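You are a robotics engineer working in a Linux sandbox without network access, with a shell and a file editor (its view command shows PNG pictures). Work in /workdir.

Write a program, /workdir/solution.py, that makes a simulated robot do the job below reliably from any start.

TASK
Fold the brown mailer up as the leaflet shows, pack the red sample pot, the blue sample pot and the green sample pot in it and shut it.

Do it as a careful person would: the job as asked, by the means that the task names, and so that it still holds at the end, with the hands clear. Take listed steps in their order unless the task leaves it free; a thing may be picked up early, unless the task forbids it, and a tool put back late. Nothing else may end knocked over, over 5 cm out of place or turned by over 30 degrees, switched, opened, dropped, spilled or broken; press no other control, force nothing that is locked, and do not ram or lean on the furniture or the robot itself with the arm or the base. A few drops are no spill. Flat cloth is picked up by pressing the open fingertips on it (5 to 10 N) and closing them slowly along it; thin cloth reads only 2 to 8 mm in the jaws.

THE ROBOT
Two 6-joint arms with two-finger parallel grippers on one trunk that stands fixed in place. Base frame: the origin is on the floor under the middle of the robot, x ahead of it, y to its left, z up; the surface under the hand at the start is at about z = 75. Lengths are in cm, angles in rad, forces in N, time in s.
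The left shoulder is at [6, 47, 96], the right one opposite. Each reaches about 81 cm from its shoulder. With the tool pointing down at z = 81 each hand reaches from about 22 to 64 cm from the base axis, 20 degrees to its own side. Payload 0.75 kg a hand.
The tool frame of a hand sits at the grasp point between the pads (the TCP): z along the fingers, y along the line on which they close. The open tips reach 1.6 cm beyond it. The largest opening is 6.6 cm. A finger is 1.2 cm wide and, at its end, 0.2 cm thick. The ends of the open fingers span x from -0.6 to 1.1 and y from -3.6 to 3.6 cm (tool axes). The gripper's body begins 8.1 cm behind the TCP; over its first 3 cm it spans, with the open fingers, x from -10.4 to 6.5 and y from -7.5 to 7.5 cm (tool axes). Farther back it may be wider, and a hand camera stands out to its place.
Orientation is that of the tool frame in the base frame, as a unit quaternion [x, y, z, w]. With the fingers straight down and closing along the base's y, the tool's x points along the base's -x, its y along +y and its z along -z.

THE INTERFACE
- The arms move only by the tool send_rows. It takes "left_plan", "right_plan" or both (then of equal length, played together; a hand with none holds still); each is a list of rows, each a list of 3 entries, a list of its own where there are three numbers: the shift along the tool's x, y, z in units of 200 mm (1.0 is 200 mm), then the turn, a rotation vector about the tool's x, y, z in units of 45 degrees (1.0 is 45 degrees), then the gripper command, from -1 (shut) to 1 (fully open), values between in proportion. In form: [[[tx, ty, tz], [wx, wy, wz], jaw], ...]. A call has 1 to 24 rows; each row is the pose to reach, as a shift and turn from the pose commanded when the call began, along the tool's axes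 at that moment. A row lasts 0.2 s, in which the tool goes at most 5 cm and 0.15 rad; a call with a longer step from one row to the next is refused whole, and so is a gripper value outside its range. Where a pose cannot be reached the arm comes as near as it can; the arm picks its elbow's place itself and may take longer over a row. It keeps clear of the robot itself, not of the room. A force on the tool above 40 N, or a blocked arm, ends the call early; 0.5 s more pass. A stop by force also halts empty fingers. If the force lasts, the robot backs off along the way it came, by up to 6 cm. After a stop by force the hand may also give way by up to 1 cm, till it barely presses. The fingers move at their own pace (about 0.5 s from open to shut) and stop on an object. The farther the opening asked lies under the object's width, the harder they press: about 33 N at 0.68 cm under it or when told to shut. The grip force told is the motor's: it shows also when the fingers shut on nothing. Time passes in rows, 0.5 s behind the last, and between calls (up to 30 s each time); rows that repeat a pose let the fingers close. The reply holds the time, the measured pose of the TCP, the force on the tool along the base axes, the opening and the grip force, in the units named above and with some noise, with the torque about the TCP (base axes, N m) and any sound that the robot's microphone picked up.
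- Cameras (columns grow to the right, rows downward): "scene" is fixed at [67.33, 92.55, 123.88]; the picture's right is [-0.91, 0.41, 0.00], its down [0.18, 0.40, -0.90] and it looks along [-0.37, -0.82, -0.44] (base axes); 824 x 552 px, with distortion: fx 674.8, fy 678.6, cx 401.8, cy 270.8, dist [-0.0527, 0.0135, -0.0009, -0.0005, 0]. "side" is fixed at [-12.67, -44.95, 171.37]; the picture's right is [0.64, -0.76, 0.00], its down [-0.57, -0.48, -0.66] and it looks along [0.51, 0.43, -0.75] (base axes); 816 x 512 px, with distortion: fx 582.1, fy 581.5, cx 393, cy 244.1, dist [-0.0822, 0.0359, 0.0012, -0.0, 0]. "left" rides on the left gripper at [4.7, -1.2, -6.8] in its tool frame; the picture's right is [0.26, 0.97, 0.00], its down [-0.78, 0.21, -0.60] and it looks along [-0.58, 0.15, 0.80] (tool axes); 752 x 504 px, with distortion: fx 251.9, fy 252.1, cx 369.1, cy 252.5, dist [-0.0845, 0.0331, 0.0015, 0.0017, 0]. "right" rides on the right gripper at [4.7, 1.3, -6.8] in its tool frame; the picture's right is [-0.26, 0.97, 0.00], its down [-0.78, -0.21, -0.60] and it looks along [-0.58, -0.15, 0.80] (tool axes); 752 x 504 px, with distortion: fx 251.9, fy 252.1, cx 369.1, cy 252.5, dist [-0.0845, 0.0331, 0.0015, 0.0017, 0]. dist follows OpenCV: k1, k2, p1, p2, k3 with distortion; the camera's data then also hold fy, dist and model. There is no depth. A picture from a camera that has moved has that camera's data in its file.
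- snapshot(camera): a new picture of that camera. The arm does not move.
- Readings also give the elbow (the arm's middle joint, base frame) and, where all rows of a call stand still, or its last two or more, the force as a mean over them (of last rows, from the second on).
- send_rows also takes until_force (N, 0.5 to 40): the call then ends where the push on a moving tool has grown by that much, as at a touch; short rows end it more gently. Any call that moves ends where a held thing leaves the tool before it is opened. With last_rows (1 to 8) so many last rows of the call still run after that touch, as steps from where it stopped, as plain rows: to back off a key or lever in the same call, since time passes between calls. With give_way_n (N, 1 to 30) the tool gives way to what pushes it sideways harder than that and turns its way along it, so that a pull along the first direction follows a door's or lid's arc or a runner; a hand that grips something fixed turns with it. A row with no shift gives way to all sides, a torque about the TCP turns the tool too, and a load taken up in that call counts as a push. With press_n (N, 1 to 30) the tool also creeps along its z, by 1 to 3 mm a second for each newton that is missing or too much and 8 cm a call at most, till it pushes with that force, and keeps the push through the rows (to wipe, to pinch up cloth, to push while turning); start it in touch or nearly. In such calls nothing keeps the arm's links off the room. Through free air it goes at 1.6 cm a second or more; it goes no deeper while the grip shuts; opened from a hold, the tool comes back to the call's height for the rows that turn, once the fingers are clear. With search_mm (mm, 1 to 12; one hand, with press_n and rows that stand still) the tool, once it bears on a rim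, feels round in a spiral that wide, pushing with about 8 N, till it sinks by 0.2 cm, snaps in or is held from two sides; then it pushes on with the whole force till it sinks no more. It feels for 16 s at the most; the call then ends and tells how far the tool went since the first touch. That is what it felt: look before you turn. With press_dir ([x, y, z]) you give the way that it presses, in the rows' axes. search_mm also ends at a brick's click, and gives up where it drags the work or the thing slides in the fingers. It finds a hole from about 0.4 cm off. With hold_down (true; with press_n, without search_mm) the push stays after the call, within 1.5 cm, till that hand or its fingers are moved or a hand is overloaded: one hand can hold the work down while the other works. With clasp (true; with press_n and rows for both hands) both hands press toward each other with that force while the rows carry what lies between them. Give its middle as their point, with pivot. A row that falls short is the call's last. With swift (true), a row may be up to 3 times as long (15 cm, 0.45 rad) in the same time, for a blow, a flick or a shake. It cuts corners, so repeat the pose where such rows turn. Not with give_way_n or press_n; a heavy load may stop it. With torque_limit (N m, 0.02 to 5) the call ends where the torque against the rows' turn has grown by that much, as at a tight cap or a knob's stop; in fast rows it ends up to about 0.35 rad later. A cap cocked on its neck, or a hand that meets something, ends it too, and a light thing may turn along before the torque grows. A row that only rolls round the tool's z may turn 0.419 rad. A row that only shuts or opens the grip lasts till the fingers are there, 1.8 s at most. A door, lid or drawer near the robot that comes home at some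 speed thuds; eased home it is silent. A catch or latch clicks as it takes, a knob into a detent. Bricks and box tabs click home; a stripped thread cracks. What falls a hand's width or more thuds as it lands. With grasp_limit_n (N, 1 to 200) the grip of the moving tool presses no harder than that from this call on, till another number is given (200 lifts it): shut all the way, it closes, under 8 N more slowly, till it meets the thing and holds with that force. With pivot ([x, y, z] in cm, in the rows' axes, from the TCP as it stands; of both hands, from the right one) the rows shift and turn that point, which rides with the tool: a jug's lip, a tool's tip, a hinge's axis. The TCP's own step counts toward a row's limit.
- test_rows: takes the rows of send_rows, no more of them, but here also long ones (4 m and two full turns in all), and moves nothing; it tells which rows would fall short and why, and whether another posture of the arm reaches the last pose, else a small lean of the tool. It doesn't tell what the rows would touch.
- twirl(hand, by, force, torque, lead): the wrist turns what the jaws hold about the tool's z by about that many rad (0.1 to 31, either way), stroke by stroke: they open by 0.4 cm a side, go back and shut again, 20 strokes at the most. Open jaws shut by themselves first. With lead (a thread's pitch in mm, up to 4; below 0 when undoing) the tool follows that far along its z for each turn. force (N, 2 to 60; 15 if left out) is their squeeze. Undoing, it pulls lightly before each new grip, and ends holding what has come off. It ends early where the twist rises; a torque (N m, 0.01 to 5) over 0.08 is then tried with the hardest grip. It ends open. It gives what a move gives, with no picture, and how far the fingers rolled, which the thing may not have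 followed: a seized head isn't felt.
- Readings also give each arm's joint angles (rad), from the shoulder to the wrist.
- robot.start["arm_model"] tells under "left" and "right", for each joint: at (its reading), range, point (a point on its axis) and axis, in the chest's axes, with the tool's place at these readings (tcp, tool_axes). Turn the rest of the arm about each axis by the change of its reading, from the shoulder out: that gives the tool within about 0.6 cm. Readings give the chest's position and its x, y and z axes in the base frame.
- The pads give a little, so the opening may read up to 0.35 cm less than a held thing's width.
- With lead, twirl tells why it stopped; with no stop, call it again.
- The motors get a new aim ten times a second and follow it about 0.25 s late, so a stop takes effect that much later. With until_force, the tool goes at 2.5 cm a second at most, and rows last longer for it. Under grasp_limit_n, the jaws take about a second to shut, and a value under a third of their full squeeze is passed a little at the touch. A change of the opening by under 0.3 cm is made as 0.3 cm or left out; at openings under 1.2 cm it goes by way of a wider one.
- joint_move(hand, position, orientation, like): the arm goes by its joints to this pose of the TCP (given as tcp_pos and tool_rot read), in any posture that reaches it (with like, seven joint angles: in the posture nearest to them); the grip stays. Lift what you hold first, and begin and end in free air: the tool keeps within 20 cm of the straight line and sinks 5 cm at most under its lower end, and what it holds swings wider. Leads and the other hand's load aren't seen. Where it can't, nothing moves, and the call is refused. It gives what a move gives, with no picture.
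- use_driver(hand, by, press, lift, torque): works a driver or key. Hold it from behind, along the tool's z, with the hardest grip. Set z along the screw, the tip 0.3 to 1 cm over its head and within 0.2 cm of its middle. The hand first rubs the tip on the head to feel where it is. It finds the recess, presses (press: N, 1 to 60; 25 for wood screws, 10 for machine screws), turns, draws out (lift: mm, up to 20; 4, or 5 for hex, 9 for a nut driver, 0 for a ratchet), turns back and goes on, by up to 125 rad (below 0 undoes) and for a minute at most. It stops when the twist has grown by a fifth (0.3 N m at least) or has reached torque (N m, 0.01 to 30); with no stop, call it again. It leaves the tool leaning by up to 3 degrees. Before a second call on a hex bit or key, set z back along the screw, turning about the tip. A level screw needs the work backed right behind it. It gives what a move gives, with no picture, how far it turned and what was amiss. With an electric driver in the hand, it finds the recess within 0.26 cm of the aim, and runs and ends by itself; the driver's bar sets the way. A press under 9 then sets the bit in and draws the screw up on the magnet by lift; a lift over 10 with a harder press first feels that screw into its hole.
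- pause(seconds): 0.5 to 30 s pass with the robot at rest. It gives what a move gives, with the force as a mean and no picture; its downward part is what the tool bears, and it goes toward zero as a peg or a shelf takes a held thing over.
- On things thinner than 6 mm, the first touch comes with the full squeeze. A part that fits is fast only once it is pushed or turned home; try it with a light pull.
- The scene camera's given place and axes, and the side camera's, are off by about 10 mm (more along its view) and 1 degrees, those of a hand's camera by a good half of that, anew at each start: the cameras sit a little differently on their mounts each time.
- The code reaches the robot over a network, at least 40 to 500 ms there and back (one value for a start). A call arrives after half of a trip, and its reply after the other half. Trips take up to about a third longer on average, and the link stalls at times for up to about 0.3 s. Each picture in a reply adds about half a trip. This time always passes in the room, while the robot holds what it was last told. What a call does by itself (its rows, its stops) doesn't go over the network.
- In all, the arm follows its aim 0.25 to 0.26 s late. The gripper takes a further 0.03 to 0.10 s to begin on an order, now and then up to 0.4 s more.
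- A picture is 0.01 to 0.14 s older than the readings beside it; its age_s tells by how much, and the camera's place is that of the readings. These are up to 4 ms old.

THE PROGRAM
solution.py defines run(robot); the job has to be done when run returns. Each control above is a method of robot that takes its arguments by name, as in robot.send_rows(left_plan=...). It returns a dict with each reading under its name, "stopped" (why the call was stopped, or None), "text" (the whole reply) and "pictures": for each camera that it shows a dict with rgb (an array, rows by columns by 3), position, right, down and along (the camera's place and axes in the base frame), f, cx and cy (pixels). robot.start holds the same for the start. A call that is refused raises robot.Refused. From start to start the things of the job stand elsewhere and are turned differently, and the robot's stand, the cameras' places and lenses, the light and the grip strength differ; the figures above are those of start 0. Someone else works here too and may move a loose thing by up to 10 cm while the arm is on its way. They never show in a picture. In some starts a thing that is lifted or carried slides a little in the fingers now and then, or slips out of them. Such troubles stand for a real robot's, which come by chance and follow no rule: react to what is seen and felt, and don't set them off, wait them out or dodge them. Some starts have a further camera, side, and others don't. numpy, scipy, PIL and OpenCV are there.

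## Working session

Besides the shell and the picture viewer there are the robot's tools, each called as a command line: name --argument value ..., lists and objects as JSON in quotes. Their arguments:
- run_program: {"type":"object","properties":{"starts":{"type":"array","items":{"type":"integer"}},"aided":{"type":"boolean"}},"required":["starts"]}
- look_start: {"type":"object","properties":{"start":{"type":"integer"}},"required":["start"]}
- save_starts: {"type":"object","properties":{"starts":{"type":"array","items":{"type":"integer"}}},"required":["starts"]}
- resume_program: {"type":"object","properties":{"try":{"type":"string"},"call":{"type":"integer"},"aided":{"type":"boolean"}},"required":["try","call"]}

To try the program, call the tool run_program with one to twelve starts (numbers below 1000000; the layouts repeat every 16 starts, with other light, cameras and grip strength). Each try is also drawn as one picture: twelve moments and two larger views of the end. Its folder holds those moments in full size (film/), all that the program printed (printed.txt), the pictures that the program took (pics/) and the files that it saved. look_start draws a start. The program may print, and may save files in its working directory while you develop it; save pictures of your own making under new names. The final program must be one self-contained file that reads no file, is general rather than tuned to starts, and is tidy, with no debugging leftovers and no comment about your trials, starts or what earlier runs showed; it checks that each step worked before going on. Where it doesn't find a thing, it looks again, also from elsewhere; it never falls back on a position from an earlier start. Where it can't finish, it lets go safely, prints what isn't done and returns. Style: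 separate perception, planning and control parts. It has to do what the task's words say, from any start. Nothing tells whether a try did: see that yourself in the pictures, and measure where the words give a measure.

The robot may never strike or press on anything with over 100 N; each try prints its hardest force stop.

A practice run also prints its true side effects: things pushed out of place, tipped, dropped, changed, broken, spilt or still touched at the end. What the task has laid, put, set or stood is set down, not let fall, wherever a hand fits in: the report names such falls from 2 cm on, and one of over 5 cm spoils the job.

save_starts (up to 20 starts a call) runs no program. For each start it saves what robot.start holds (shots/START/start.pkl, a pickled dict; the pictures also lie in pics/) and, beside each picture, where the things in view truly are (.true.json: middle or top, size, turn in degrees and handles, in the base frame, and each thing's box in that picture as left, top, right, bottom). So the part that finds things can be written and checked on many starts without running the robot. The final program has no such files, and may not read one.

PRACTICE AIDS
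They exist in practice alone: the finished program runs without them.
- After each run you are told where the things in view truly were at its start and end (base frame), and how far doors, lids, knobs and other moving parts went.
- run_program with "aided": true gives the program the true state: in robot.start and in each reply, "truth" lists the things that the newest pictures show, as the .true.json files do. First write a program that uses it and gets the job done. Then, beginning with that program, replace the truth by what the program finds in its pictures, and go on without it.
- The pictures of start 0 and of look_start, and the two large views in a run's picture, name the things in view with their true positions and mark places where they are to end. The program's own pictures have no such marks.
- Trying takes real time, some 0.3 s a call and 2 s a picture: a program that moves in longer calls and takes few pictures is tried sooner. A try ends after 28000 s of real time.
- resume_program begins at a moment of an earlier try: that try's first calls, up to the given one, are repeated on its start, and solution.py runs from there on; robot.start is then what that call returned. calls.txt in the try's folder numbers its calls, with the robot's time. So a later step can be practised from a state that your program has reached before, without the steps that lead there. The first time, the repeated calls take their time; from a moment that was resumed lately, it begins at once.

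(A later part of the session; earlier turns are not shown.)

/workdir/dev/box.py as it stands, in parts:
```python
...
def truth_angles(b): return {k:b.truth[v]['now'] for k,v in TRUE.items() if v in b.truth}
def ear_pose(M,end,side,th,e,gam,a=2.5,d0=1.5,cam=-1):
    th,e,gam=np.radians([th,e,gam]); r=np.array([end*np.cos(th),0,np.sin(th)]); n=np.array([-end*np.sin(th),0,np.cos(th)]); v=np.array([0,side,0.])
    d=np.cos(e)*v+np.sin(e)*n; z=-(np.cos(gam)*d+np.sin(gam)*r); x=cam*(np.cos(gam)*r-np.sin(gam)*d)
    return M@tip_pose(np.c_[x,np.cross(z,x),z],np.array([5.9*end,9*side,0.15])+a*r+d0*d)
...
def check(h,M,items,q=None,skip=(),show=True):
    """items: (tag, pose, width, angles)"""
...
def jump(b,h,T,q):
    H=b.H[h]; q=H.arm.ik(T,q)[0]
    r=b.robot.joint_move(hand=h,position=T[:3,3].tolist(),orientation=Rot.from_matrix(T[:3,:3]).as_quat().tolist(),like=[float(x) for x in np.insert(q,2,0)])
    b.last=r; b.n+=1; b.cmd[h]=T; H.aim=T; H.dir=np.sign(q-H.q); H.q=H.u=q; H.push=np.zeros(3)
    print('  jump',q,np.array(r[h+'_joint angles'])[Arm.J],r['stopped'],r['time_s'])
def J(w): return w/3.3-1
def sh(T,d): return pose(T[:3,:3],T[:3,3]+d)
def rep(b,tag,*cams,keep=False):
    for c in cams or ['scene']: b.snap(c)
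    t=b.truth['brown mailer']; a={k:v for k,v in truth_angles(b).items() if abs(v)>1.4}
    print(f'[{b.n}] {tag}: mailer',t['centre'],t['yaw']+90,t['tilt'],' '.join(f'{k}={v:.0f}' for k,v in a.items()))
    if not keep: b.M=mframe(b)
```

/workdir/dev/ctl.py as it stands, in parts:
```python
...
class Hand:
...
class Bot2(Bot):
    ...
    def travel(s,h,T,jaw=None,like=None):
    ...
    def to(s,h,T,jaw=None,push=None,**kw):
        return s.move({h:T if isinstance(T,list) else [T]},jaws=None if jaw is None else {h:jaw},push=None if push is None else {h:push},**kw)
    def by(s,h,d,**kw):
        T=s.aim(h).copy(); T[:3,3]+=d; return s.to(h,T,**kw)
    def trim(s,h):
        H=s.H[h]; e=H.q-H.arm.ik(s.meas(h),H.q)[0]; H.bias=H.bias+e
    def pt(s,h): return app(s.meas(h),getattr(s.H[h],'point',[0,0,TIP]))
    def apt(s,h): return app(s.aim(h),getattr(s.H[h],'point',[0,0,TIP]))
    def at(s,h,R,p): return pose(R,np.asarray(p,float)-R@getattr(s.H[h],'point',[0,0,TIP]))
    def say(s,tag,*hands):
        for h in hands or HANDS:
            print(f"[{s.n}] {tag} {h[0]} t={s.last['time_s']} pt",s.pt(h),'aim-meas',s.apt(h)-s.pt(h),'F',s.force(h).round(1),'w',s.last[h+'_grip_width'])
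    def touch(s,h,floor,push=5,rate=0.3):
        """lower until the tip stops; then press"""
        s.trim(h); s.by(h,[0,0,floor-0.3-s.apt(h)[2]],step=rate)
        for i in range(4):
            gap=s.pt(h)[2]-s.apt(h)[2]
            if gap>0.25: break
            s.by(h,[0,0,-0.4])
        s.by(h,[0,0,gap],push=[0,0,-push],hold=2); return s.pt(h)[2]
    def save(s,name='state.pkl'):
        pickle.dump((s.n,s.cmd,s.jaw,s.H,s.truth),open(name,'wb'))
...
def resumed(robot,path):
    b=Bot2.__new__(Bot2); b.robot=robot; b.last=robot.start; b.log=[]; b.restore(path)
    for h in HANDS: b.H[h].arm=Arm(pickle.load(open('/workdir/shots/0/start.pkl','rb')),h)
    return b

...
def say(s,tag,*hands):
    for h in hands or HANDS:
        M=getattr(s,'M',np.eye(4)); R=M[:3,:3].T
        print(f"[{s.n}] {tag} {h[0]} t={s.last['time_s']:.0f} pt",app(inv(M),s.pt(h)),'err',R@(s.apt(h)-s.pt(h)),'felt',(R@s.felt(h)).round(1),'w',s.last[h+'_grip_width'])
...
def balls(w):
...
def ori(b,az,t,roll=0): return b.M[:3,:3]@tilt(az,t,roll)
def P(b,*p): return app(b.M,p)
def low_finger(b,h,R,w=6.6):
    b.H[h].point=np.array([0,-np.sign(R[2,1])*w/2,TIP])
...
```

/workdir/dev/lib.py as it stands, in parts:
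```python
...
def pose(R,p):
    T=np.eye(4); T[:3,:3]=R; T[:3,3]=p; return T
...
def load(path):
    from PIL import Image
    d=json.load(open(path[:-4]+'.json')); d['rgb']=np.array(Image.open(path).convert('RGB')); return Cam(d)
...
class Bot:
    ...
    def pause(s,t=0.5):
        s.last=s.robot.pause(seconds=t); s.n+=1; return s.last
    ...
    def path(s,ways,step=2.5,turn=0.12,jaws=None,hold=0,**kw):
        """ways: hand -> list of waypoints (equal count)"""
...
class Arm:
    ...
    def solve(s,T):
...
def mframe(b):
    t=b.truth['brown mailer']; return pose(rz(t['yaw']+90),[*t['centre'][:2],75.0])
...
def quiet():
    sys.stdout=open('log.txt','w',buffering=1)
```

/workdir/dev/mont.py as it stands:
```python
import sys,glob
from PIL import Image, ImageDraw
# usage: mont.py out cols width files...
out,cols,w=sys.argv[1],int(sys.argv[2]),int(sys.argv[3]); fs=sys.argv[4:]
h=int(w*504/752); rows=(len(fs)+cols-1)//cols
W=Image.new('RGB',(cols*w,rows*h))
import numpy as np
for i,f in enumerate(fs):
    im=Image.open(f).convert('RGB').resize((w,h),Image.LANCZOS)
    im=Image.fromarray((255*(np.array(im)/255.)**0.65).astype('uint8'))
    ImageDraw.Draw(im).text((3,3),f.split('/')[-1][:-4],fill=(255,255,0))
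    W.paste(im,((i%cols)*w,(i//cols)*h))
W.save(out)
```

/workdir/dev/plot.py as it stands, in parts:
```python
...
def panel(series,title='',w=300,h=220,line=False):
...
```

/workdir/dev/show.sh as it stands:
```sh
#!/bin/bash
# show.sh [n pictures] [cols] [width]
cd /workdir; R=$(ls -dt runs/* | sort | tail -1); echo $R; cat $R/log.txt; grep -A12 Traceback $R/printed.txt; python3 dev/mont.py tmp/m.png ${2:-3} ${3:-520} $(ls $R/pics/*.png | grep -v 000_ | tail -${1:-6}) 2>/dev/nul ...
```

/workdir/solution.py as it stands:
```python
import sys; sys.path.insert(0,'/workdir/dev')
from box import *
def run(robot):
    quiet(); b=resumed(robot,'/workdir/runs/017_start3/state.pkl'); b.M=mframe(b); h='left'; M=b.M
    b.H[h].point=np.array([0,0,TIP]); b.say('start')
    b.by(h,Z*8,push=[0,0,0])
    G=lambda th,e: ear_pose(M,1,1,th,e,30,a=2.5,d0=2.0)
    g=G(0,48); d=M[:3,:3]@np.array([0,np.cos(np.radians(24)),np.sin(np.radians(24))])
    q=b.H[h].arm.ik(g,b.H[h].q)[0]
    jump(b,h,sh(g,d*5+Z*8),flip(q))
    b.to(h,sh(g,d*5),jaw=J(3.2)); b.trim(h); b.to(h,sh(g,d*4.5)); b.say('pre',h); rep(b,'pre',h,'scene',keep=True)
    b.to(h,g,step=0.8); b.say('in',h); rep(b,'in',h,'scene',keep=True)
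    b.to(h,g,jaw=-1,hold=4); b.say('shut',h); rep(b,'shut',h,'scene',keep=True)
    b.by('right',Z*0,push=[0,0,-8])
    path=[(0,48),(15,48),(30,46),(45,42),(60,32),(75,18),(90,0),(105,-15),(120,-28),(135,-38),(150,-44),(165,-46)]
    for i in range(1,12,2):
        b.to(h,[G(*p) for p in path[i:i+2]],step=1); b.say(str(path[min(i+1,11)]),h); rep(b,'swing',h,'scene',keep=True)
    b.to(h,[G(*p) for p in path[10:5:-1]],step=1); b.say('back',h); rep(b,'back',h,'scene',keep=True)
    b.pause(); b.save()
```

resume_program --try "017_start3" --call 35 --aided true

```text
start 3: the program crashed; ended at 71 s after 25 calls; force stops 0; side effects: mailer right side is still touched; picture: runs/021_start3/film.png
truly, at the start (base frame, cm): brown mailer middle [41.7, 22.1, 75.1], turned -90.0 degrees; red sample pot middle [27.2, -13.0, 77.2], turned -84.0 degrees; brown mailer inside top [42.1, 22.1, 75.3], turned -90.0 degrees; blue sample pot middle [34.6, -12.2, 77.2], turned -84.0 degrees; green sample pot middle [42.1, -11.4, 77.2], turned -84.0 degrees; sample board middle [34.6, -12.2, 75.2], turned -84.0 degrees; brown mailer front wall middle [32.7, 22.1, 75.1], turned to 0.0 degrees (shut 90.0, open 0.0); brown mailer left front ear middle [32.7, 33.7, 75.1], turned to -0.0 degrees (shut 90.0, open 0.0); brown mailer right inner wall middle [41.7, 2.7, 75.1], turned to 0.0 degrees (shut 90.0, open 0.0); brown mailer right front ear middle [32.8, 10.4, 75.1], turned to -0.0 degrees (shut 90.0, open 0.0); brown mailer left outer wall middle [41.6, 34.6, 75.1], turned to -0.0 degrees (shut 90.0, open 0.0); brown mailer right outer wall middle [41.7, 9.6, 75.1], turned to -0.0 degrees (shut 90.0, open 0.0); brown mailer right wall top middle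 [41.7, 6.1, 75.1], turned to 0.0 degrees (shut 90.0, open 0.0); brown mailer back wall middle [50.7, 22.1, 75.1], turned to -0.0 degrees (shut 90.0, open 0.0); brown mailer left wall top middle [41.6, 38.1, 75.1], turned to 0.0 degrees (shut 90.0, open 0.0); old toothbrush middle [48.0, -31.0, 75.8], turned -86.0 degrees
truly, at the end (base frame, cm): brown mailer middle [41.2, 17.5, 75.2], turned -90.0 degrees; red sample pot middle [27.2, -13.0, 77.2], turned -84.0 degrees; brown mailer inside top [41.6, 17.5, 75.3], turned -90.0 degrees; blue sample pot middle [34.6, -12.2, 77.2], turned -84.0 degrees; green sample pot middle [42.1, -11.4, 77.2], turned -84.0 degrees; brown mailer right outer wall middle [41.1, 5.0, 75.1], turned to -0.0 degrees (shut 90.0, open 0.0); brown mailer right wall top middle [41.1, 1.5, 75.2], turned to 0.4 degrees (shut 90.0, open 0.0); brown mailer left back ear middle [50.2, 28.9, 76.0], turned to 19.3 degrees (shut 90.0, open 0.0); brown mailer right inner wall middle [41.1, -1.9, 75.2], turned to 0.6 degrees (shut 90.0, open 0.0); brown mailer right back ear middle [50.0, 5.9, 75.2], turned to 0.1 degrees (shut 90.0, open 0.0); brown mailer left wall top middle [41.3, 33.5, 75.2], turned to -0.0 degrees (shut 90.0, open 0.0); brown mailer left inner wall middle [41.3, 36.9, 75.2], turned to -0.0 degrees (shut 90.0, open 0.0); brown mailer left outer wall middle [41.3, 30.0, 75.2], turned to 0.0 degrees (shut 90.0, open 0.0); brown mailer right front ear middle [32.2, 6.0, 75.2], turned to 0.0 degrees (shut 90.0, open 0.0); brown mailer left lid wing middle [59.3, 27.9, 75.2], turned to 0.2 degrees (shut 90.0, open 0.0); brown mailer back wall middle [50.3, 17.5, 75.1], turned to 0.0 degrees (shut 90.0, open 0.0)
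truly, parts that move: brown mailer front wall turns from 90 (shut) to 0 (open) degrees: 0 at the start, 0 to 0 on the way, 0 at the end; brown mailer left front ear turns from 90 (shut) to 0 (open) degrees: -0 at the start, -0 to -0 on the way, -0 at the end; brown mailer right inner wall turns from 90 (shut) to 0 (open) degrees: 0 at the start, 0 to 1.5 on the way, 0.6 at the end; brown mailer right front ear turns from 90 (shut) to 0 (open) degrees: -0 at the start, -0 to -0 on the way, 0 at the end; brown mailer left outer wall turns from 90 (shut) to 0 (open) degrees: -0 at the start, -0 to 0.2 on the way, 0 at the end; brown mailer right outer wall turns from 90 (shut) to 0 (open) degrees: -0 at the start, -0.2 to -0 on the way, -0 at the end; brown mailer right wall top turns from 90 (shut) to 0 (open) degrees: 0 at the start, -1.4 to 0.4 on the way, 0.4 at the end; brown mailer back wall turns from 90 (shut) to 0 (open) degrees: -0 at the start, -0 to -0 on the way, 0 at the end
Traceback (most recent call last):
  File "solution.py", line 17, in run
    b.to(h,[G(*p) for p in path[i:i+2]],step=1); b.say(str(path[min(i+1,11)]),h); rep(b,'swing',h,'scene',keep=True)
    ~~~~^^^^^^^^^^^^^^^^^^^^^^^^^^^^^^^^^^^^^^^
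  File "/workdir/dev/ctl.py", line 53, in to
    return s.move({h:T if isinstance(T,list) else [T]},jaws=None if jaw is None else {h:jaw},push=None if push is None else {h:push},**kw)
           ~~~~~~^^^^^^^^^^^^^^^^^^^^^^^^^^^^^^^^^^^^^^^^^^^^^^^^^^^^^^^^^^^^^^^^^^^^^^^^^^^^^^^^^^^^^^^^^^^^^^^^^^^^^^^^^^^^^^^^^^^^^^^^^
  File "/workdir/dev/ctl.py", line 26, in move
    out[h]=[H.step(T,p0+(p1-p0)*(i+1)/N) for i,T in enumerate(out[h])]; out[h]+=[out[h][-1]]*hold
            ~~~~~~^^^^^^^^^^^^^^^^^^^^^^
  File "/workdir/dev/ctl.py", line 10, in step
    if np.abs(q-s.q).max()>0.6: raise Unreachable(f'jump {s.h} {s.q} {q}')
                                ^^^^^^^^^^^^^^^^^^^^^^^^^^^^^^^^^^^^^^^^^^
lib.Unreachable: jump left [-0.03  0.72  1.74  0.99  1.15 -3.  ] [-0.02  0.69  1.76 -2.16 -1.11  0.09]
```

```bash
cd /workdir; dev/show.sh 20 4 440
```

```text
runs/021_start3
[35] start l t=45 pt [ 7.94 12.37  4.13] err [0.25 0.04 0.41] felt [-0.5  0.4  3.1] w 6.6
[35] start r t=45 pt [  1.22 -17.05  -0.2 ] err [-0.02  0.95  0.12] felt [ 0.1 -0.3 -7.5] w 6.6
  jump [-0.03  0.86  1.07  0.62  1.83 -0.27] [-0.02  0.86  1.08  0.61  1.82 -0.26] None 48.6
[39] pre l t=51 pt [ 8.24 14.38  2.78] err [0.16 0.07 0.69] felt [-0.9  0.2  0.8] w 3.19
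[41] pre: mailer [41.5, 21.2, 75.2] 0.0 0 Lbear=26
[42] in l t=54 pt [ 9.08 12.73  1.76] err [-0.68 -2.39 -0.13] felt [-2.3 -3.7 -2.3] w 3.31
[44] in: mailer [41.8, 21.0, 75.2] -1.0 0 Lbear=16 Rin=2
[45] shut l t=57 pt [ 9.4  12.98  1.93] err [-1.   -2.64 -0.29] felt [-2.6 -4.3 -3.4] w 0.0
[47] shut: mailer [42.1, 20.8, 75.2] -2.0 0 Lbear=31 Rin=2
[49] (30, 46) l t=61 pt [ 7.23 10.44  2.31] err [ 0.11 -0.05  0.34] felt [-0.7  0.1  0.7] w 0.0
[51] swing: mailer [41.2, 17.5, 75.2] 0.0 0 Lbear=19
[52] (60, 32) l t=64 pt [ 6.33 10.78  2.9 ] err [-0.1  -0.09 -0.06] felt [-1.5  0.8  2.5] w 0.0
[54] swing: mailer [41.2, 17.5, 75.2] 0.0 0 Lbear=19
[55] (90, 0) l t=67 pt [ 5.93 11.07  2.61] err [-0.03 -0.07  0.04] felt [-0.6  0.2  1.1] w 0.0
[57] swing: mailer [41.2, 17.5, 75.1] 0.0 0 Lbear=19
[58] (120, -28) l t=70 pt [ 5.37 10.81  2.54] err [ 0.09 -0.05  0.24] felt [-0.9  0.2  1. ] w 0.0
[60] swing: mailer [41.2, 17.5, 75.2] 0.0 0 Lbear=19
Traceback (most recent call last):
  File "solution.py", line 17, in run
    b.to(h,[G(*p) for p in path[i:i+2]],step=1); b.say(str(path[min(i+1,11)]),h); rep(b,'swing',h,'scene',keep=True)
    ~~~~^^^^^^^^^^^^^^^^^^^^^^^^^^^^^^^^^^^^^^^
  File "/workdir/dev/ctl.py", line 53, in to
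    return s.move({h:T if isinstance(T,list) else [T]},jaws=None if jaw is None else {h:jaw},push=None if push is None else {h:push},**kw)
           ~~~~~~^^^^^^^^^^^^^^^^^^^^^^^^^^^^^^^^^^^^^^^^^^^^^^^^^^^^^^^^^^^^^^^^^^^^^^^^^^^^^^^^^^^^^^^^^^^^^^^^^^^^^^^^^^^^^^^^^^^^^^^^^
  File "/workdir/dev/ctl.py", line 26, in move
    out[h]=[H.step(T,p0+(p1-p0)*(i+1)/N) for i,T in enumerate(out[h])]; out[h]+=[out[h][-1]]*hold
```

View /workdir/tmp/m.png

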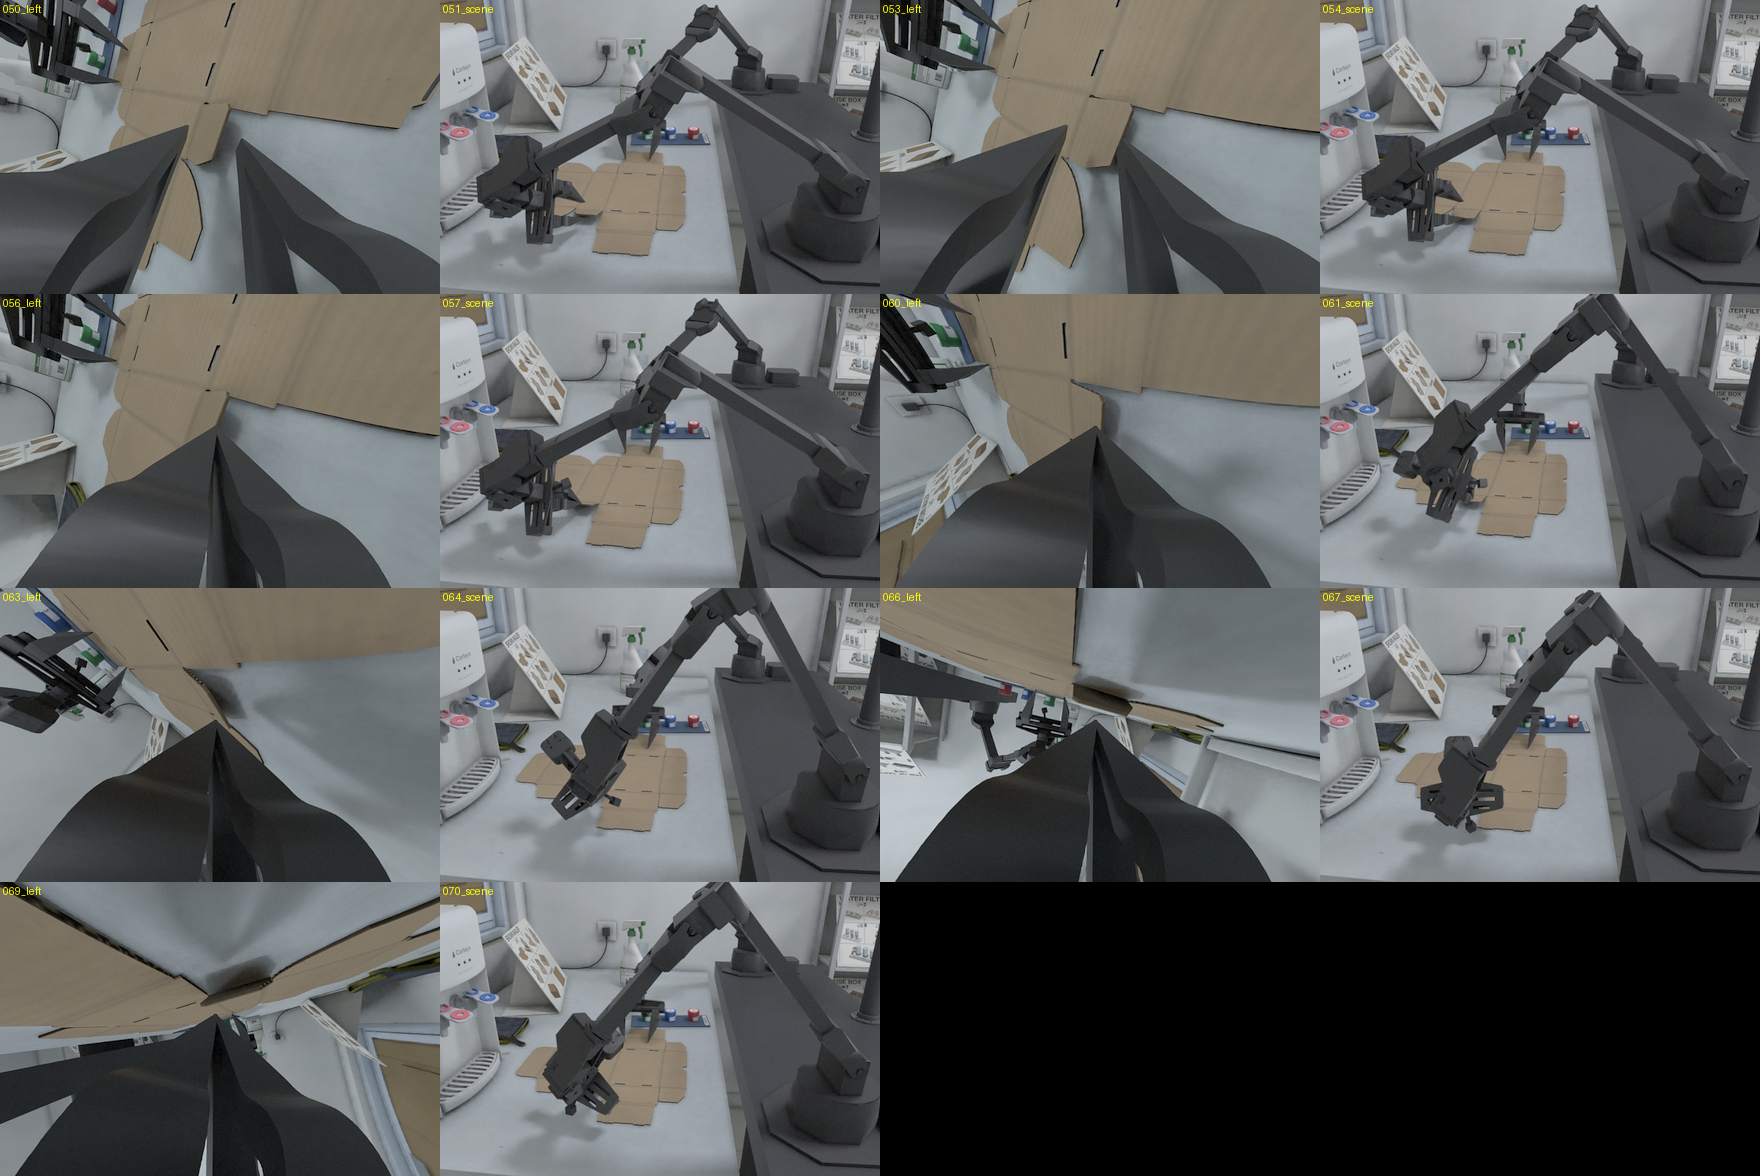

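```bash
cd /workdir; cat runs/017_start3/solution.py
cat > tmp/t1.py <<'EOF'
import sys; sys.path.insert(0,'/workdir/dev')
from box import *
M=pose(rz(0),[41.5,21.2,75])
for gam in (30,):
  it=[]
  for th,e in [(0,62),(15,58),(30,52),(45,44),(60,32),(75,18),(90,0),(105,-15),(120,-28),(135,-36),(150,-40),(165,-42)]:
    it.append(((th,e),ear_pose(M,1,1,th,e,gam,d0=2),0.3,{'back':th,'Lbear':e}))
  check('left',M,it,skip=('Lbear',),q=np.array([0,1,1,-2.5,-1.6,2.8]))
EOF
python3 tmp/t1.py
```

```text
import sys; sys.path.insert(0,'/workdir/dev')
from ctl import *
def run(robot):
    quiet(); b=Bot2(robot); b.M=mframe(b); h='left'
    b.by('left',[0,0,3]); b.by('right',[0,0,3])
    hold(b,'right',(1,-17),90,38,20); rep(b,'held')
    b.pause(); b.save('held.pkl'); V=b.M[:3,1]
    R=ori(b,-90,10,-90); low_finger(b,h,R); print(R)
    b.travel(h,b.at(h,R,P(b,8.5,15,4)),jaw=1)
    b.to(h,b.at(h,R,P(b,8.5,15,1.0))); b.touch(h,75,0.5); b.say('touch',h); rep(b,'touch',h)
    for i in range(5):
        b.by(h,-V*0.4,step=0.2); b.say('in',h)
    rep(b,'in',h); b.say('holder','right')
    p0=b.apt(h); C=p0-V*5.3
    for a in (10,20,30,40,50):
        D=V*np.cos(np.radians(a))+Z*np.sin(np.radians(a))
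        b.to(h,b.at(h,R,C+D*5.3),step=0.3,push=-D*1.0); b.say(str(a),h); rep(b,str(a),h)
    b.by(h,V*4,push=[0,0,0],step=0.8); rep(b,'released',h,'scene')
    b.pause(); b.save()
(0, 62) q [ 0.13  1.    1.05  0.49  1.61 -0.11] dq 3.21 table 4.2 plat 25.7 {}
(15, 58) q [ 0.12  0.79  1.39  0.54  1.28 -0.35] dq 0.35 table 5.6 plat 27.9 {}
(30, 52) q [ 0.09  0.65  1.67  0.69  1.   -0.69] dq 0.34 table 6.0 plat 25.0 {}
(45, 44) q [ 0.05  0.58  1.86  0.97  0.85 -1.19] dq 0.50 table 5.4 plat 22.8 {}
(60, 32) q [-0.02  0.61  1.95  1.24  0.89 -1.77] dq 0.58 table 3.9 plat 21.2 {}
(75, 18) q [-0.07  0.68  1.93  1.31  1.04 -2.21] dq 0.44 table 2.1 plat 20.2 {}
(90, 0) q [-0.09  0.77  1.79  1.19  1.19 -2.51] dq 0.30 table 1.5 plat 21.7 {}
(105, -15) q [-0.07  0.77  1.72  1.08  1.22 -2.76] dq 0.25 table 1.9 plat 22.4 {}
(120, -28) q [-0.03  0.72  1.74  0.99  1.15 -3.  ] dq 0.23 table 3.5 plat 22.8 {}
(135, -36) q [0.   0.62 1.86 1.01 0.97 3.02] dq 6.01 table 4.7 plat 20.2 {}
(150, -40) q [0.03 0.54 2.04 1.21 0.78 2.62] dq 0.39 table 4.8 plat 16.3 {}
(165, -42) q [0.04 0.51 2.21 1.64 0.68 2.04] dq 0.59 table 3.6 plat 12.3 {}
```

```bash
cd /workdir; cat > tmp/t1.py <<'EOF'
import sys; sys.path.insert(0,'/workdir/dev')
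from box import *
H=Hand(pickle.load(open('/workdir/shots/0/start.pkl','rb')),'left')
arm=H.arm; rng=arm.rng.copy(); arm.rng=np.array([[-9,9]]*6,float)
K=np.array([(0,55),(15,54),(30,50),(45,43),(60,32),(75,18),(90,0),(105,-15),(120,-28),(135,-36),(150,-40),(163,-42)],float)
ths=np.linspace(0,163,40); es=np.interp(ths,K[:,0],K[:,1])
for end in (1,-1):
 for xy in ((38,26),(42,22)):
  for hd in (-45,-30,-15,0,15,30):
    M=pose(rz(hd),[*xy,75]); out=[]
    for k in (0,1):
        Q=[]; pl=99; 
        for th,e in zip(ths,es):
            T=ear_pose(M,end,1,th,e,30,d0=2); c=arm.solve(T)
            if not c: Q=None; break
            q=c[k].copy()
            if Q: 
                for j in (3,5): q[j]+=2*np.pi*np.round((Q[-1][j]-q[j])/2/np.pi)
            Q.append(q); B=balls(0.3); S=np.c_[app(T,B[:,:3]),B[:,3]]
            pl=min(pl,(np.hypot(np.maximum(S[:,0]-18,0),np.maximum(S[:,2]-83.3,0))-S[:,3]).min())
        if Q is None: out.append('unreach'); continue
        Q=np.array(Q); mg=np.minimum(Q.min(0)-rng[:,0],rng[:,1]-Q.max(0))
        out.append('margin %.2f (j%d) minq5 %.2f'%(mg.min(),mg.argmin(),np.abs(Q[:,4]).min()))
    print(end,xy,hd,out,'plat %.1f'%pl)
EOF
python3 tmp/t1.py
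```

```text
1 (38, 26) -45 ['unreach', 'unreach'] plat 99.0
1 (38, 26) -30 ['margin -0.96 (j5) minq5 1.05', 'margin -0.31 (j4) minq5 1.05'] plat 19.3
1 (38, 26) -15 ['margin -1.05 (j5) minq5 0.87', 'margin 0.05 (j4) minq5 0.87'] plat 14.3
1 (38, 26) 0 ['margin -1.22 (j5) minq5 0.74', 'margin 0.26 (j5) minq5 0.74'] plat 9.5
1 (38, 26) 15 ['margin -1.48 (j5) minq5 0.67', 'margin 0.25 (j5) minq5 0.67'] plat 5.3
1 (38, 26) 30 ['margin -1.71 (j5) minq5 0.58', 'margin 0.28 (j5) minq5 0.58'] plat 2.5
1 (42, 22) -45 ['unreach', 'unreach'] plat 99.0
1 (42, 22) -30 ['unreach', 'unreach'] plat 99.0
1 (42, 22) -15 ['unreach', 'unreach'] plat 99.0
1 (42, 22) 0 ['margin -1.08 (j5) minq5 0.69', 'margin 0.13 (j5) minq5 0.69'] plat 13.3
1 (42, 22) 15 ['margin -1.36 (j5) minq5 0.60', 'margin 0.13 (j5) minq5 0.60'] plat 9.0
1 (42, 22) 30 ['margin -1.64 (j5) minq5 0.53', 'margin 0.16 (j5) minq5 0.53'] plat 5.7
-1 (38, 26) -45 ['margin -2.11 (j5) minq5 0.97', 'margin 0.10 (j4) minq5 0.97'] plat 11.6
-1 (38, 26) -30 ['margin -2.18 (j5) minq5 0.80', 'margin 0.32 (j4) minq5 0.80'] plat 5.1
-1 (38, 26) -15 ['margin -2.22 (j5) minq5 0.66', 'margin 0.43 (j2) minq5 0.66'] plat -0.5
-1 (38, 26) 0 ['margin -2.22 (j5) minq5 0.56', 'margin 0.21 (j2) minq5 0.56'] plat -2.5
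-1 (38, 26) 15 ['margin -2.23 (j3) minq5 0.49', 'margin 0.12 (j2) minq5 0.49'] plat -2.5
-1 (38, 26) 30 ['margin -2.02 (j5) minq5 0.46', 'margin 0.18 (j2) minq5 0.46'] plat -2.5
-1 (42, 22) -45 ['margin -2.22 (j5) minq5 0.96', 'margin 0.01 (j4) minq5 0.96'] plat 15.6
-1 (42, 22) -30 ['margin -2.29 (j5) minq5 0.78', 'margin 0.25 (j4) minq5 0.78'] plat 9.0
-1 (42, 22) -15 ['margin -2.34 (j5) minq5 0.62', 'margin 0.48 (j4) minq5 0.62'] plat 3.2
-1 (42, 22) 0 ['margin -2.34 (j5) minq5 0.49', 'margin 0.36 (j2) minq5 0.49'] plat -1.3
-1 (42, 22) 15 ['margin -2.29 (j5) minq5 0.40', 'margin 0.30 (j2) minq5 0.40'] plat -2.5
-1 (42, 22) 30 ['margin -2.17 (j5) minq5 0.34', 'margin 0.33 (j2) minq5 0.34'] plat -2.5
```

```bash
cd /workdir; cat >> dev/box.py <<'EOF'
def cs(a): return np.cos(np.radians(a)),np.sin(np.radians(a))
def flift(b,h,uv,az,L,amax,t=10,t1=None,far=True,like=None,look=(),inn=2.0,radial=1.0):
    """friction-lift the edge at uv (mailer frame) pushing toward azimuth az; L: distance to the hinge"""
    R=ori(b,az,t,-90); low_finger(b,h,R); V=-b.M[:3,:3]@np.array([*cs(az),0]); p=P(b,*uv,0)+V*0.8
    if far: b.travel(h,b.at(h,R,p+Z*4),jaw=1,like=like)
    b.to(h,b.at(h,R,p+Z*1.0),jaw=1); b.touch(h,75,0.5); b.say('touch',h)
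    b.by(h,-V*inn,step=0.2); b.say('in',h); C=b.apt(h)-V*L; e0=b.apt(h)-b.pt(h)
    C0=b.pt(h)-V*L
    def T(a):
        c,s=cs(a); k=np.clip((a-30)/30,0,1); tt=t if t1 is None else t+(t1-t)*np.clip((a-60)/(amax-60),0,1)
        return b.at(h,ori(b,az,tt,-90),C*(1-k)+C0*k+(V*c+Z*s)*(L-0.5*np.clip((a-60)/30,0,1)))
    for a0 in range(0,amax,35):
        a1=min(a0+35,amax); c,s=cs(a1)
        b.to(h,[T(a) for a in np.linspace(a0,a1,8)[1:]],step=0.4,push=-(V*c+Z*s)*radial+(Z*c-V*s)*1.5); b.say(f'lift {a1}',h)
        if look: rep(b,'lift',*look,keep=True)
    return T
EOF
cat > solution.py <<'EOF'
import sys; sys.path.insert(0,'/workdir/dev')
from box import *
def run(robot):
    quiet(); b=resumed(robot,'/workdir/runs/017_start3/held.pkl'); b.M=mframe(b); h='left'
    T=flift(b,h,(8.5,14.3),-90,5.3,105,look=(h,))
    b.to(h,[T(a) for a in (90,75,60,50)],push=[0,0,0]); b.by(h,b.M[:3,1]*2); b.by(h,Z*6); rep(b,'free',h,'scene')
    b.H[h].point=np.array([0,0,TIP]); M=b.M; e0=truth_angles(b)['Lbear']
    b.pause(); b.save('ear.pkl')
    G=lambda th,e,k=0: ear_pose(M,1,1,th,e,30,a=2.5,d0=1.8)@pose(np.eye(3),[0,0,-k])
    jump(b,h,G(0,e0,6),np.array([0,1,1,-2.5,-1.6,2.8]))
    b.to(h,G(0,e0,5),jaw=J(3)); b.trim(h); b.to(h,G(0,e0,4.5)); b.say('pre',h); rep(b,'pre',h,keep=True)
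    b.to(h,G(0,e0),step=0.8); b.say('in',h); rep(b,'in',h,keep=True)
    b.to(h,G(0,e0),jaw=-1,hold=4); b.say('shut',h); rep(b,'shut',h,keep=True)
    b.pause(); b.save('grip.pkl')
    path=[(0,e0),(15,54),(30,50),(45,43),(60,32),(75,18),(90,0),(105,-15),(120,-28),(135,-36),(150,-40),(163,-42)]
    for i in range(1,12,2):
        b.to(h,[G(*p) for p in path[i:i+2]],step=1); b.say(str(path[min(i+1,11)]),h); rep(b,'swing',h,'scene',keep=True)
    b.to(h,[G(*p) for p in path[10:5:-1]],step=1); b.say('back',h); rep(b,'back',h,'scene',keep=True)
    b.pause(); b.save()
EOF
```

```text
(no output)
```

resume_program --try "017_start3" --call 9 --aided true

```text
start 3: the program crashed; ended at 66 s after 39 calls; force stops 0; side effects: mailer left back ear is still touched; mailer right inner is still touched; picture: runs/022_start3/film.png
truly, at the start (base frame, cm): brown mailer middle [41.7, 22.1, 75.1], turned -90.0 degrees; red sample pot middle [27.2, -13.0, 77.2], turned -84.0 degrees; brown mailer inside top [42.1, 22.1, 75.3], turned -90.0 degrees; blue sample pot middle [34.6, -12.2, 77.2], turned -84.0 degrees; green sample pot middle [42.1, -11.4, 77.2], turned -84.0 degrees; sample board middle [34.6, -12.2, 75.2], turned -84.0 degrees; brown mailer front wall middle [32.7, 22.1, 75.1], turned to 0.0 degrees (shut 90.0, open 0.0); brown mailer left front ear middle [32.7, 33.7, 75.1], turned to -0.0 degrees (shut 90.0, open 0.0); brown mailer right inner wall middle [41.7, 2.7, 75.1], turned to 0.0 degrees (shut 90.0, open 0.0); brown mailer right front ear middle [32.8, 10.4, 75.1], turned to -0.0 degrees (shut 90.0, open 0.0); brown mailer left outer wall middle [41.6, 34.6, 75.1], turned to -0.0 degrees (shut 90.0, open 0.0); brown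 mailer right outer wall middle [41.7, 9.6, 75.1], turned to -0.0 degrees (shut 90.0, open 0.0); brown mailer right wall top middle [41.7, 6.1, 75.1], turned to 0.0 degrees (shut 90.0, open 0.0); brown mailer back wall middle [50.7, 22.1, 75.1], turned to -0.0 degrees (shut 90.0, open 0.0); brown mailer left wall top middle [41.6, 38.1, 75.1], turned to 0.0 degrees (shut 90.0, open 0.0); old toothbrush middle [48.0, -31.0, 75.8], turned -86.0 degrees
truly, at the end (base frame, cm): brown mailer middle [42.2, 21.0, 75.2], turned -92.0 degrees; red sample pot middle [27.2, -13.0, 77.2], turned -84.0 degrees; brown mailer inside top [42.6, 21.0, 75.3], turned -92.0 degrees; blue sample pot middle [34.6, -12.2, 77.2], turned -84.0 degrees; green sample pot middle [42.1, -11.4, 77.2], turned -84.0 degrees; brown mailer left back ear middle [48.1, 32.2, 78.4], turned to -20.7 degrees (shut 90.0, open 0.0); brown mailer right wall top middle [41.6, 5.0, 75.1], turned to -1.1 degrees (shut 90.0, open 0.0); brown mailer right inner wall middle [41.5, 1.6, 75.1], turned to 1.2 degrees (shut 90.0, open 0.0); brown mailer right outer wall middle [41.7, 8.5, 75.1], turned to 0.3 degrees (shut 90.0, open 0.0); brown mailer right back ear middle [46.3, 9.2, 77.8], turned to 0.1 degrees (shut 90.0, open 0.0); brown mailer left outer wall middle [42.7, 33.5, 75.3], turned to 0.1 degrees (shut 90.0, open 0.0); brown mailer left wall top middle [42.8, 37.0, 75.3], turned to -0.0 degrees (shut 90.0, open 0.0); brown mailer left lid wing middle [43.1, 31.5, 86.1], turned to 0.0 degrees (shut 90.0, open 0.0); brown mailer left inner wall middle [43.0, 40.4, 75.3], turned to -0.0 degrees (shut 90.0, open 0.0); brown mailer right lid wing middle [42.3, 10.4, 86.0], turned to 0.6 degrees (shut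 90.0, open 0.0); brown mailer right front ear middle [32.9, 9.7, 75.2], turned to 1.2 degrees (shut 90.0, open 0.0)
truly, parts that move: brown mailer front wall turns from 90 (shut) to 0 (open) degrees: 0 at the start, 0 to 0 on the way, 0 at the end; brown mailer left front ear turns from 90 (shut) to 0 (open) degrees: -0 at the start, -0 to -0 on the way, -0 at the end; brown mailer right inner wall turns from 90 (shut) to 0 (open) degrees: 0 at the start, 0 to 1.6 on the way, 1.2 at the end; brown mailer right front ear turns from 90 (shut) to 0 (open) degrees: -0 at the start, -0 to 1.2 on the way, 1.2 at the end; brown mailer left outer wall turns from 90 (shut) to 0 (open) degrees: -0 at the start, -0 to 0.1 on the way, 0.1 at the end; brown mailer right outer wall turns from 90 (shut) to 0 (open) degrees: -0 at the start, -1 to 0.9 on the way, 0.3 at the end; brown mailer right wall top turns from 90 (shut) to 0 (open) degrees: 0 at the start, -1.3 to 0.2 on the way, -1.1 at the end; brown mailer back wall turns from 90 (shut) to 0 (open) degrees: -0 at the start, -1.6 to 84.3 on the way, 84.3 at the end
Traceback (most recent call last):
  File "solution.py", line 17, in run
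    b.to(h,[G(*p) for p in path[i:i+2]],step=1); b.say(str(path[min(i+1,11)]),h); rep(b,'swing',h,'scene',keep=True)
    ~~~~^^^^^^^^^^^^^^^^^^^^^^^^^^^^^^^^^^^^^^^
  File "/workdir/dev/ctl.py", line 53, in to
    return s.move({h:T if isinstance(T,list) else [T]},jaws=None if jaw is None else {h:jaw},push=None if push is None else {h:push},**kw)
           ~~~~~~^^^^^^^^^^^^^^^^^^^^^^^^^^^^^^^^^^^^^^^^^^^^^^^^^^^^^^^^^^^^^^^^^^^^^^^^^^^^^^^^^^^^^^^^^^^^^^^^^^^^^^^^^^^^^^^^^^^^^^^^^
  File "/workdir/dev/ctl.py", line 26, in move
    out[h]=[H.step(T,p0+(p1-p0)*(i+1)/N) for i,T in enumerate(out[h])]; out[h]+=[out[h][-1]]*hold
            ~~~~~~^^^^^^^^^^^^^^^^^^^^^^
  File "/workdir/dev/ctl.py", line 10, in step
    if np.abs(q-s.q).max()>0.6: raise Unreachable(f'jump {s.h} {s.q} {q}')
                                ^^^^^^^^^^^^^^^^^^^^^^^^^^^^^^^^^^^^^^^^^^
lib.Unreachable: jump left [-0.03  0.72  1.74  0.99  1.14 -3.  ] [-0.02  0.68  1.78 -2.15 -1.09  0.06]
```

```bash
cd /workdir; dev/show.sh 20 4 400
```

```text
runs/022_start3
  travel left [0.22 0.54 1.67 0.22 0.9  0.1 ]
[14] touch l t=23 pt [ 8.19 15.11 -0.08] err [ 0.31 -0.01 -0.03] felt [ 2.3 -0.7 -5.4] w 6.6
[15] in l t=26 pt [ 8.54 14.18 -0.06] err [-0.04 -1.08 -0.05] felt [ 1.5 -1.9 -3.6] w 6.6
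[16] lift 35 l t=30 pt [ 8.83 12.87  3.21] err [-0.33 -0.55 -0.27] felt [ 0.4 -2.7 -4.1] w 6.6
[17] lift: mailer [41.5, 21.2, 75.2] 0.0 0 Lbear=37
[18] lift 70 l t=33 pt [8.74 9.69 5.33] err [-0.21  0.94 -0.56] felt [-0.5 -0.7 -5. ] w 6.6
[19] lift: mailer [41.5, 21.2, 75.2] 0.0 0 Lbear=78
[20] lift 105 l t=37 pt [8.64 6.6  5.16] err [-0.1   1.04 -0.59] felt [-0.4  0.1 -5.3] w 6.55
[21] lift: mailer [41.5, 21.2, 75.1] 0.0 0 Lbear=111
[26] free: mailer [41.5, 21.2, 75.2] 0.0 0 Lbear=49
  jump [-0.    1.1   0.81  0.63  1.83 -0.23] [ 0.    1.1   0.82  0.62  1.83 -0.23] None 45.3
[30] pre l t=48 pt [10.52 12.78  4.05] err [ 0.13 -0.01  0.37] felt [0.3 0.1 0.5] w 3.0
[31] pre: mailer [41.5, 21.2, 75.2] 0.0 0 Lbear=49
[32] in l t=50 pt [ 8.28 10.33  1.24] err [ 0.12 -0.14  0.26] felt [ 0.2 -0.1  0.5] w 3.0
[33] in: mailer [41.5, 21.2, 75.2] 0.0 0 Lbear=49
[34] shut l t=52 pt [ 8.34 10.62  1.18] err [ 0.06 -0.43  0.32] felt [-0.2 -0.5  0.6] w 0.22
[35] shut: mailer [41.5, 21.2, 75.4] 0.0 1 back=-2 Lbear=46 Rin=2
[37] (30, 50) l t=56 pt [ 7.31 10.4   2.41] err [ 0.06 -0.25  0.18] felt [ 0.7 -0.4  0.2] w 0.19
[39] swing: mailer [41.4, 21.2, 75.3] 0.0 0 back=21 Lbear=50
[40] (60, 32) l t=59 pt [6.06 9.97 2.98] err [ 0.26  0.55 -0.18] felt [0.7 1.  1.1] w 0.22
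[42] swing: mailer [41.8, 21.1, 75.3] -1.0 1 back=50 Lbear=34
[43] (90, 0) l t=62 pt [ 5.43 10.28  2.76] err [ 0.47  0.52 -0.11] felt [0.9 1.1 0.3] w 0.22
[45] swing: mailer [42.1, 21.0, 75.3] -2.0 1 back=84 Lbear=4
[46] (120, -28) l t=65 pt [ 5.03 10.45  2.53] err [0.35 0.14 0.21] felt [0.7 0.4 0.5] w 0.19
[48] swing: mailer [42.2, 21.0, 75.2] -2.0 0 back=84 Lbear=-21
Traceback (most recent call last):
  File "solution.py", line 17, in run
    b.to(h,[G(*p) for p in path[i:i+2]],step=1); b.say(str(path[min(i+1,11)]),h); rep(b,'swing',h,'scene',keep=True)
    ~~~~^^^^^^^^^^^^^^^^^^^^^^^^^^^^^^^^^^^^^^^
  File "/workdir/dev/ctl.py", line 53, in to
    return s.move({h:T if isinstance(T,list) else [T]},jaws=None if jaw is None else {h:jaw},push=None if push is None else {h:push},**kw)
           ~~~~~~^^^^^^^^^^^^^^^^^^^^^^^^^^^^^^^^^^^^^^^^^^^^^^^^^^^^^^^^^^^^^^^^^^^^^^^^^^^^^^^^^^^^^^^^^^^^^^^^^^^^^^^^^^^^^^^^^^^^^^^^^
  File "/workdir/dev/ctl.py", line 26, in move
    out[h]=[H.step(T,p0+(p1-p0)*(i+1)/N) for i,T in enumerate(out[h])]; out[h]+=[out[h][-1]]*hold
```

View /workdir/tmp/m.png

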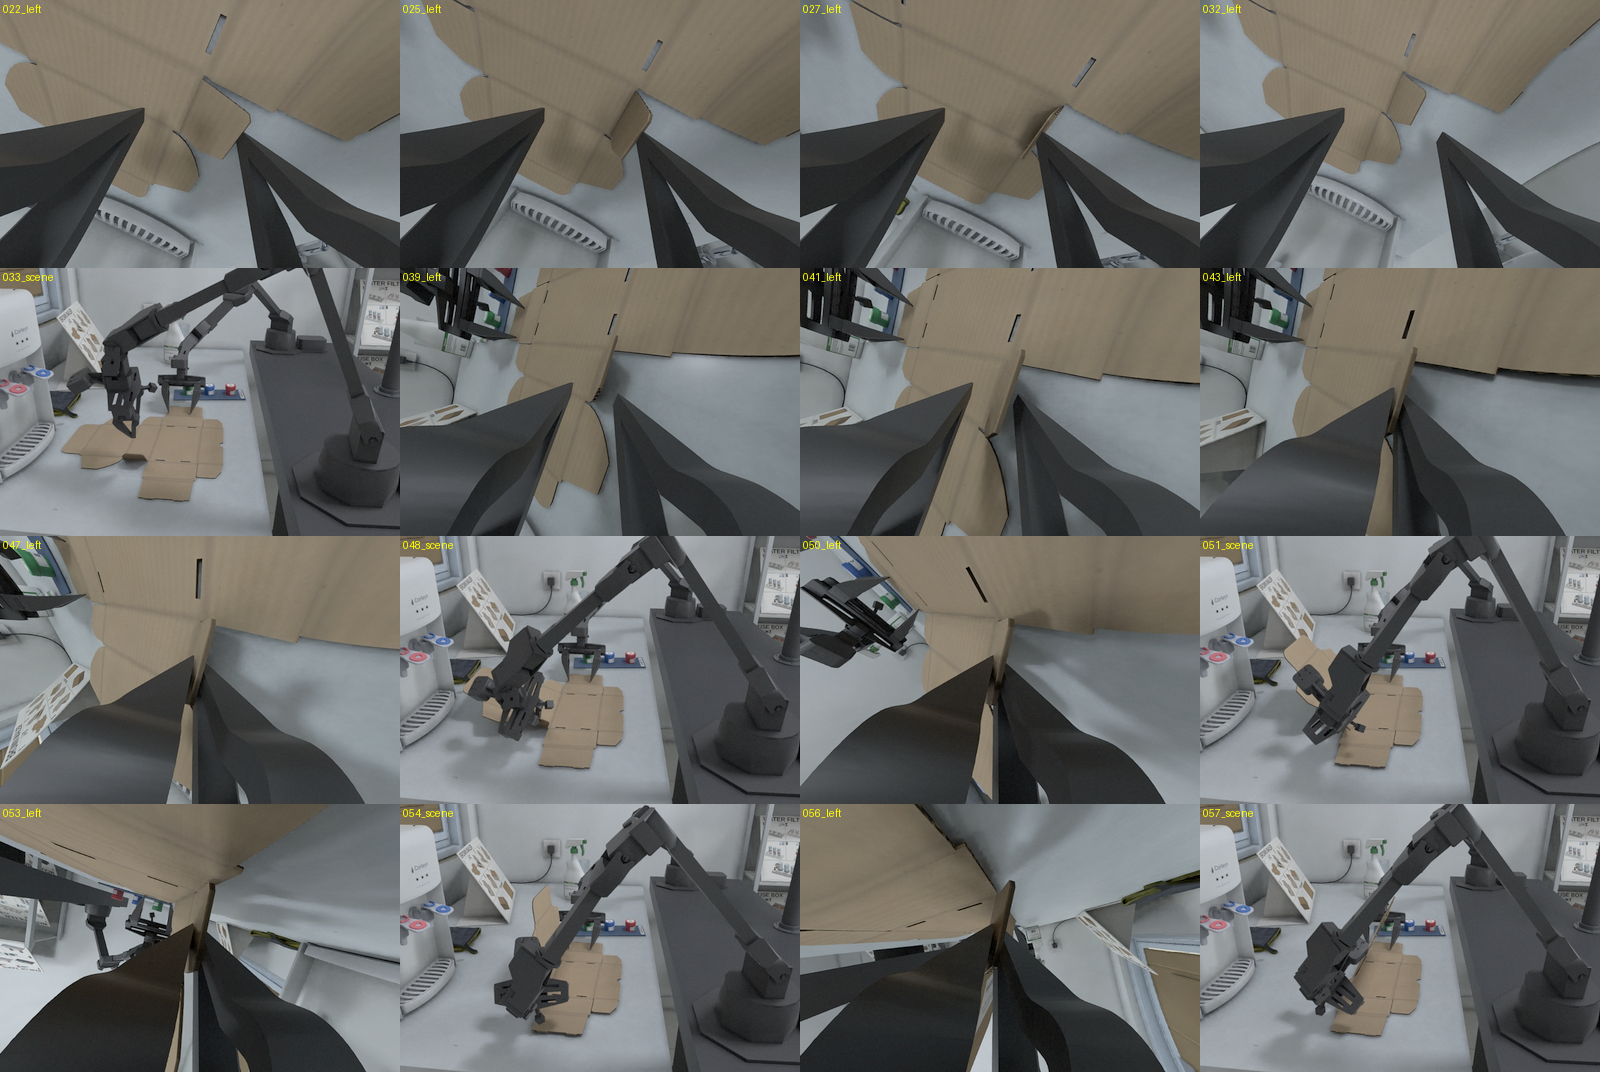

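```bash
cd /workdir; grep -n "" runs/022_start3/calls.txt | sed -n 24,32p | cut -c1-150; cat > solution.py <<'EOF'
import sys; sys.path.insert(0,'/workdir/dev')
from box import *
def run(robot):
    quiet(); b=resumed(robot,'/workdir/runs/022_start3/ear.pkl'); b.M=mframe(b); h='left'
    M=b.M; e0=52; d=M[:3,:3]@np.array([0,*cs(e0)])
    G=lambda th,e,k=0: sh(ear_pose(M,1,1,th,e,30,a=2.5,d0=1.8),d*k)
    jump(b,h,G(0,e0,4.5),np.array([0,1,1,-2.5,-1.6,2.8]))
    b.to(h,G(0,e0,4.2),jaw=J(3)); b.trim(h); b.to(h,G(0,e0,4)); b.say('pre',h)
    b.to(h,G(0,e0),step=0.8); b.say('in',h)
    b.to(h,G(0,e0),jaw=-1,hold=4); b.say('shut',h); rep(b,'shut',h,keep=True)
    b.pause(); b.save('grip.pkl')
    path=[(0,e0),(15,54),(30,50),(45,43),(60,32),(75,18),(90,0),(105,-15),(120,-28),(135,-36),(150,-40),(165,-42),(172,-42)]
    b.to(h,[G(*p) for p in path[1:7]],step=1); b.say('90',h); rep(b,'swing','scene','side',keep=True)
    for i in (7,9,11,12):
        j=i+2 if i<11 else i+1
        b.to(h,[G(*p) for p in path[i:j]],step=1); b.say(str(path[j-1]),h); rep(b,'swing',h,'side',keep=True)
    b.to(h,[G(*p) for p in path[11:5:-1]],step=1); b.say('back',h); rep(b,'back',h,'scene',keep=True)
    b.pause(); b.save()
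    b.to(h,G(90,0),jaw=J(4),hold=4); rep(b,'open',h,'scene','side',keep=True)
EOF
```

```text
24:24 41.6 s send_rows
25:25 41.8 s snapshot
26:26 42.2 s snapshot
27:27 43.5 s pause
28:28 45.3 s joint_move
29:29 46.4 s send_rows
30:30 47.5 s send_rows
31:31 47.7 s snapshot
32:32 49.9 s send_rows
```

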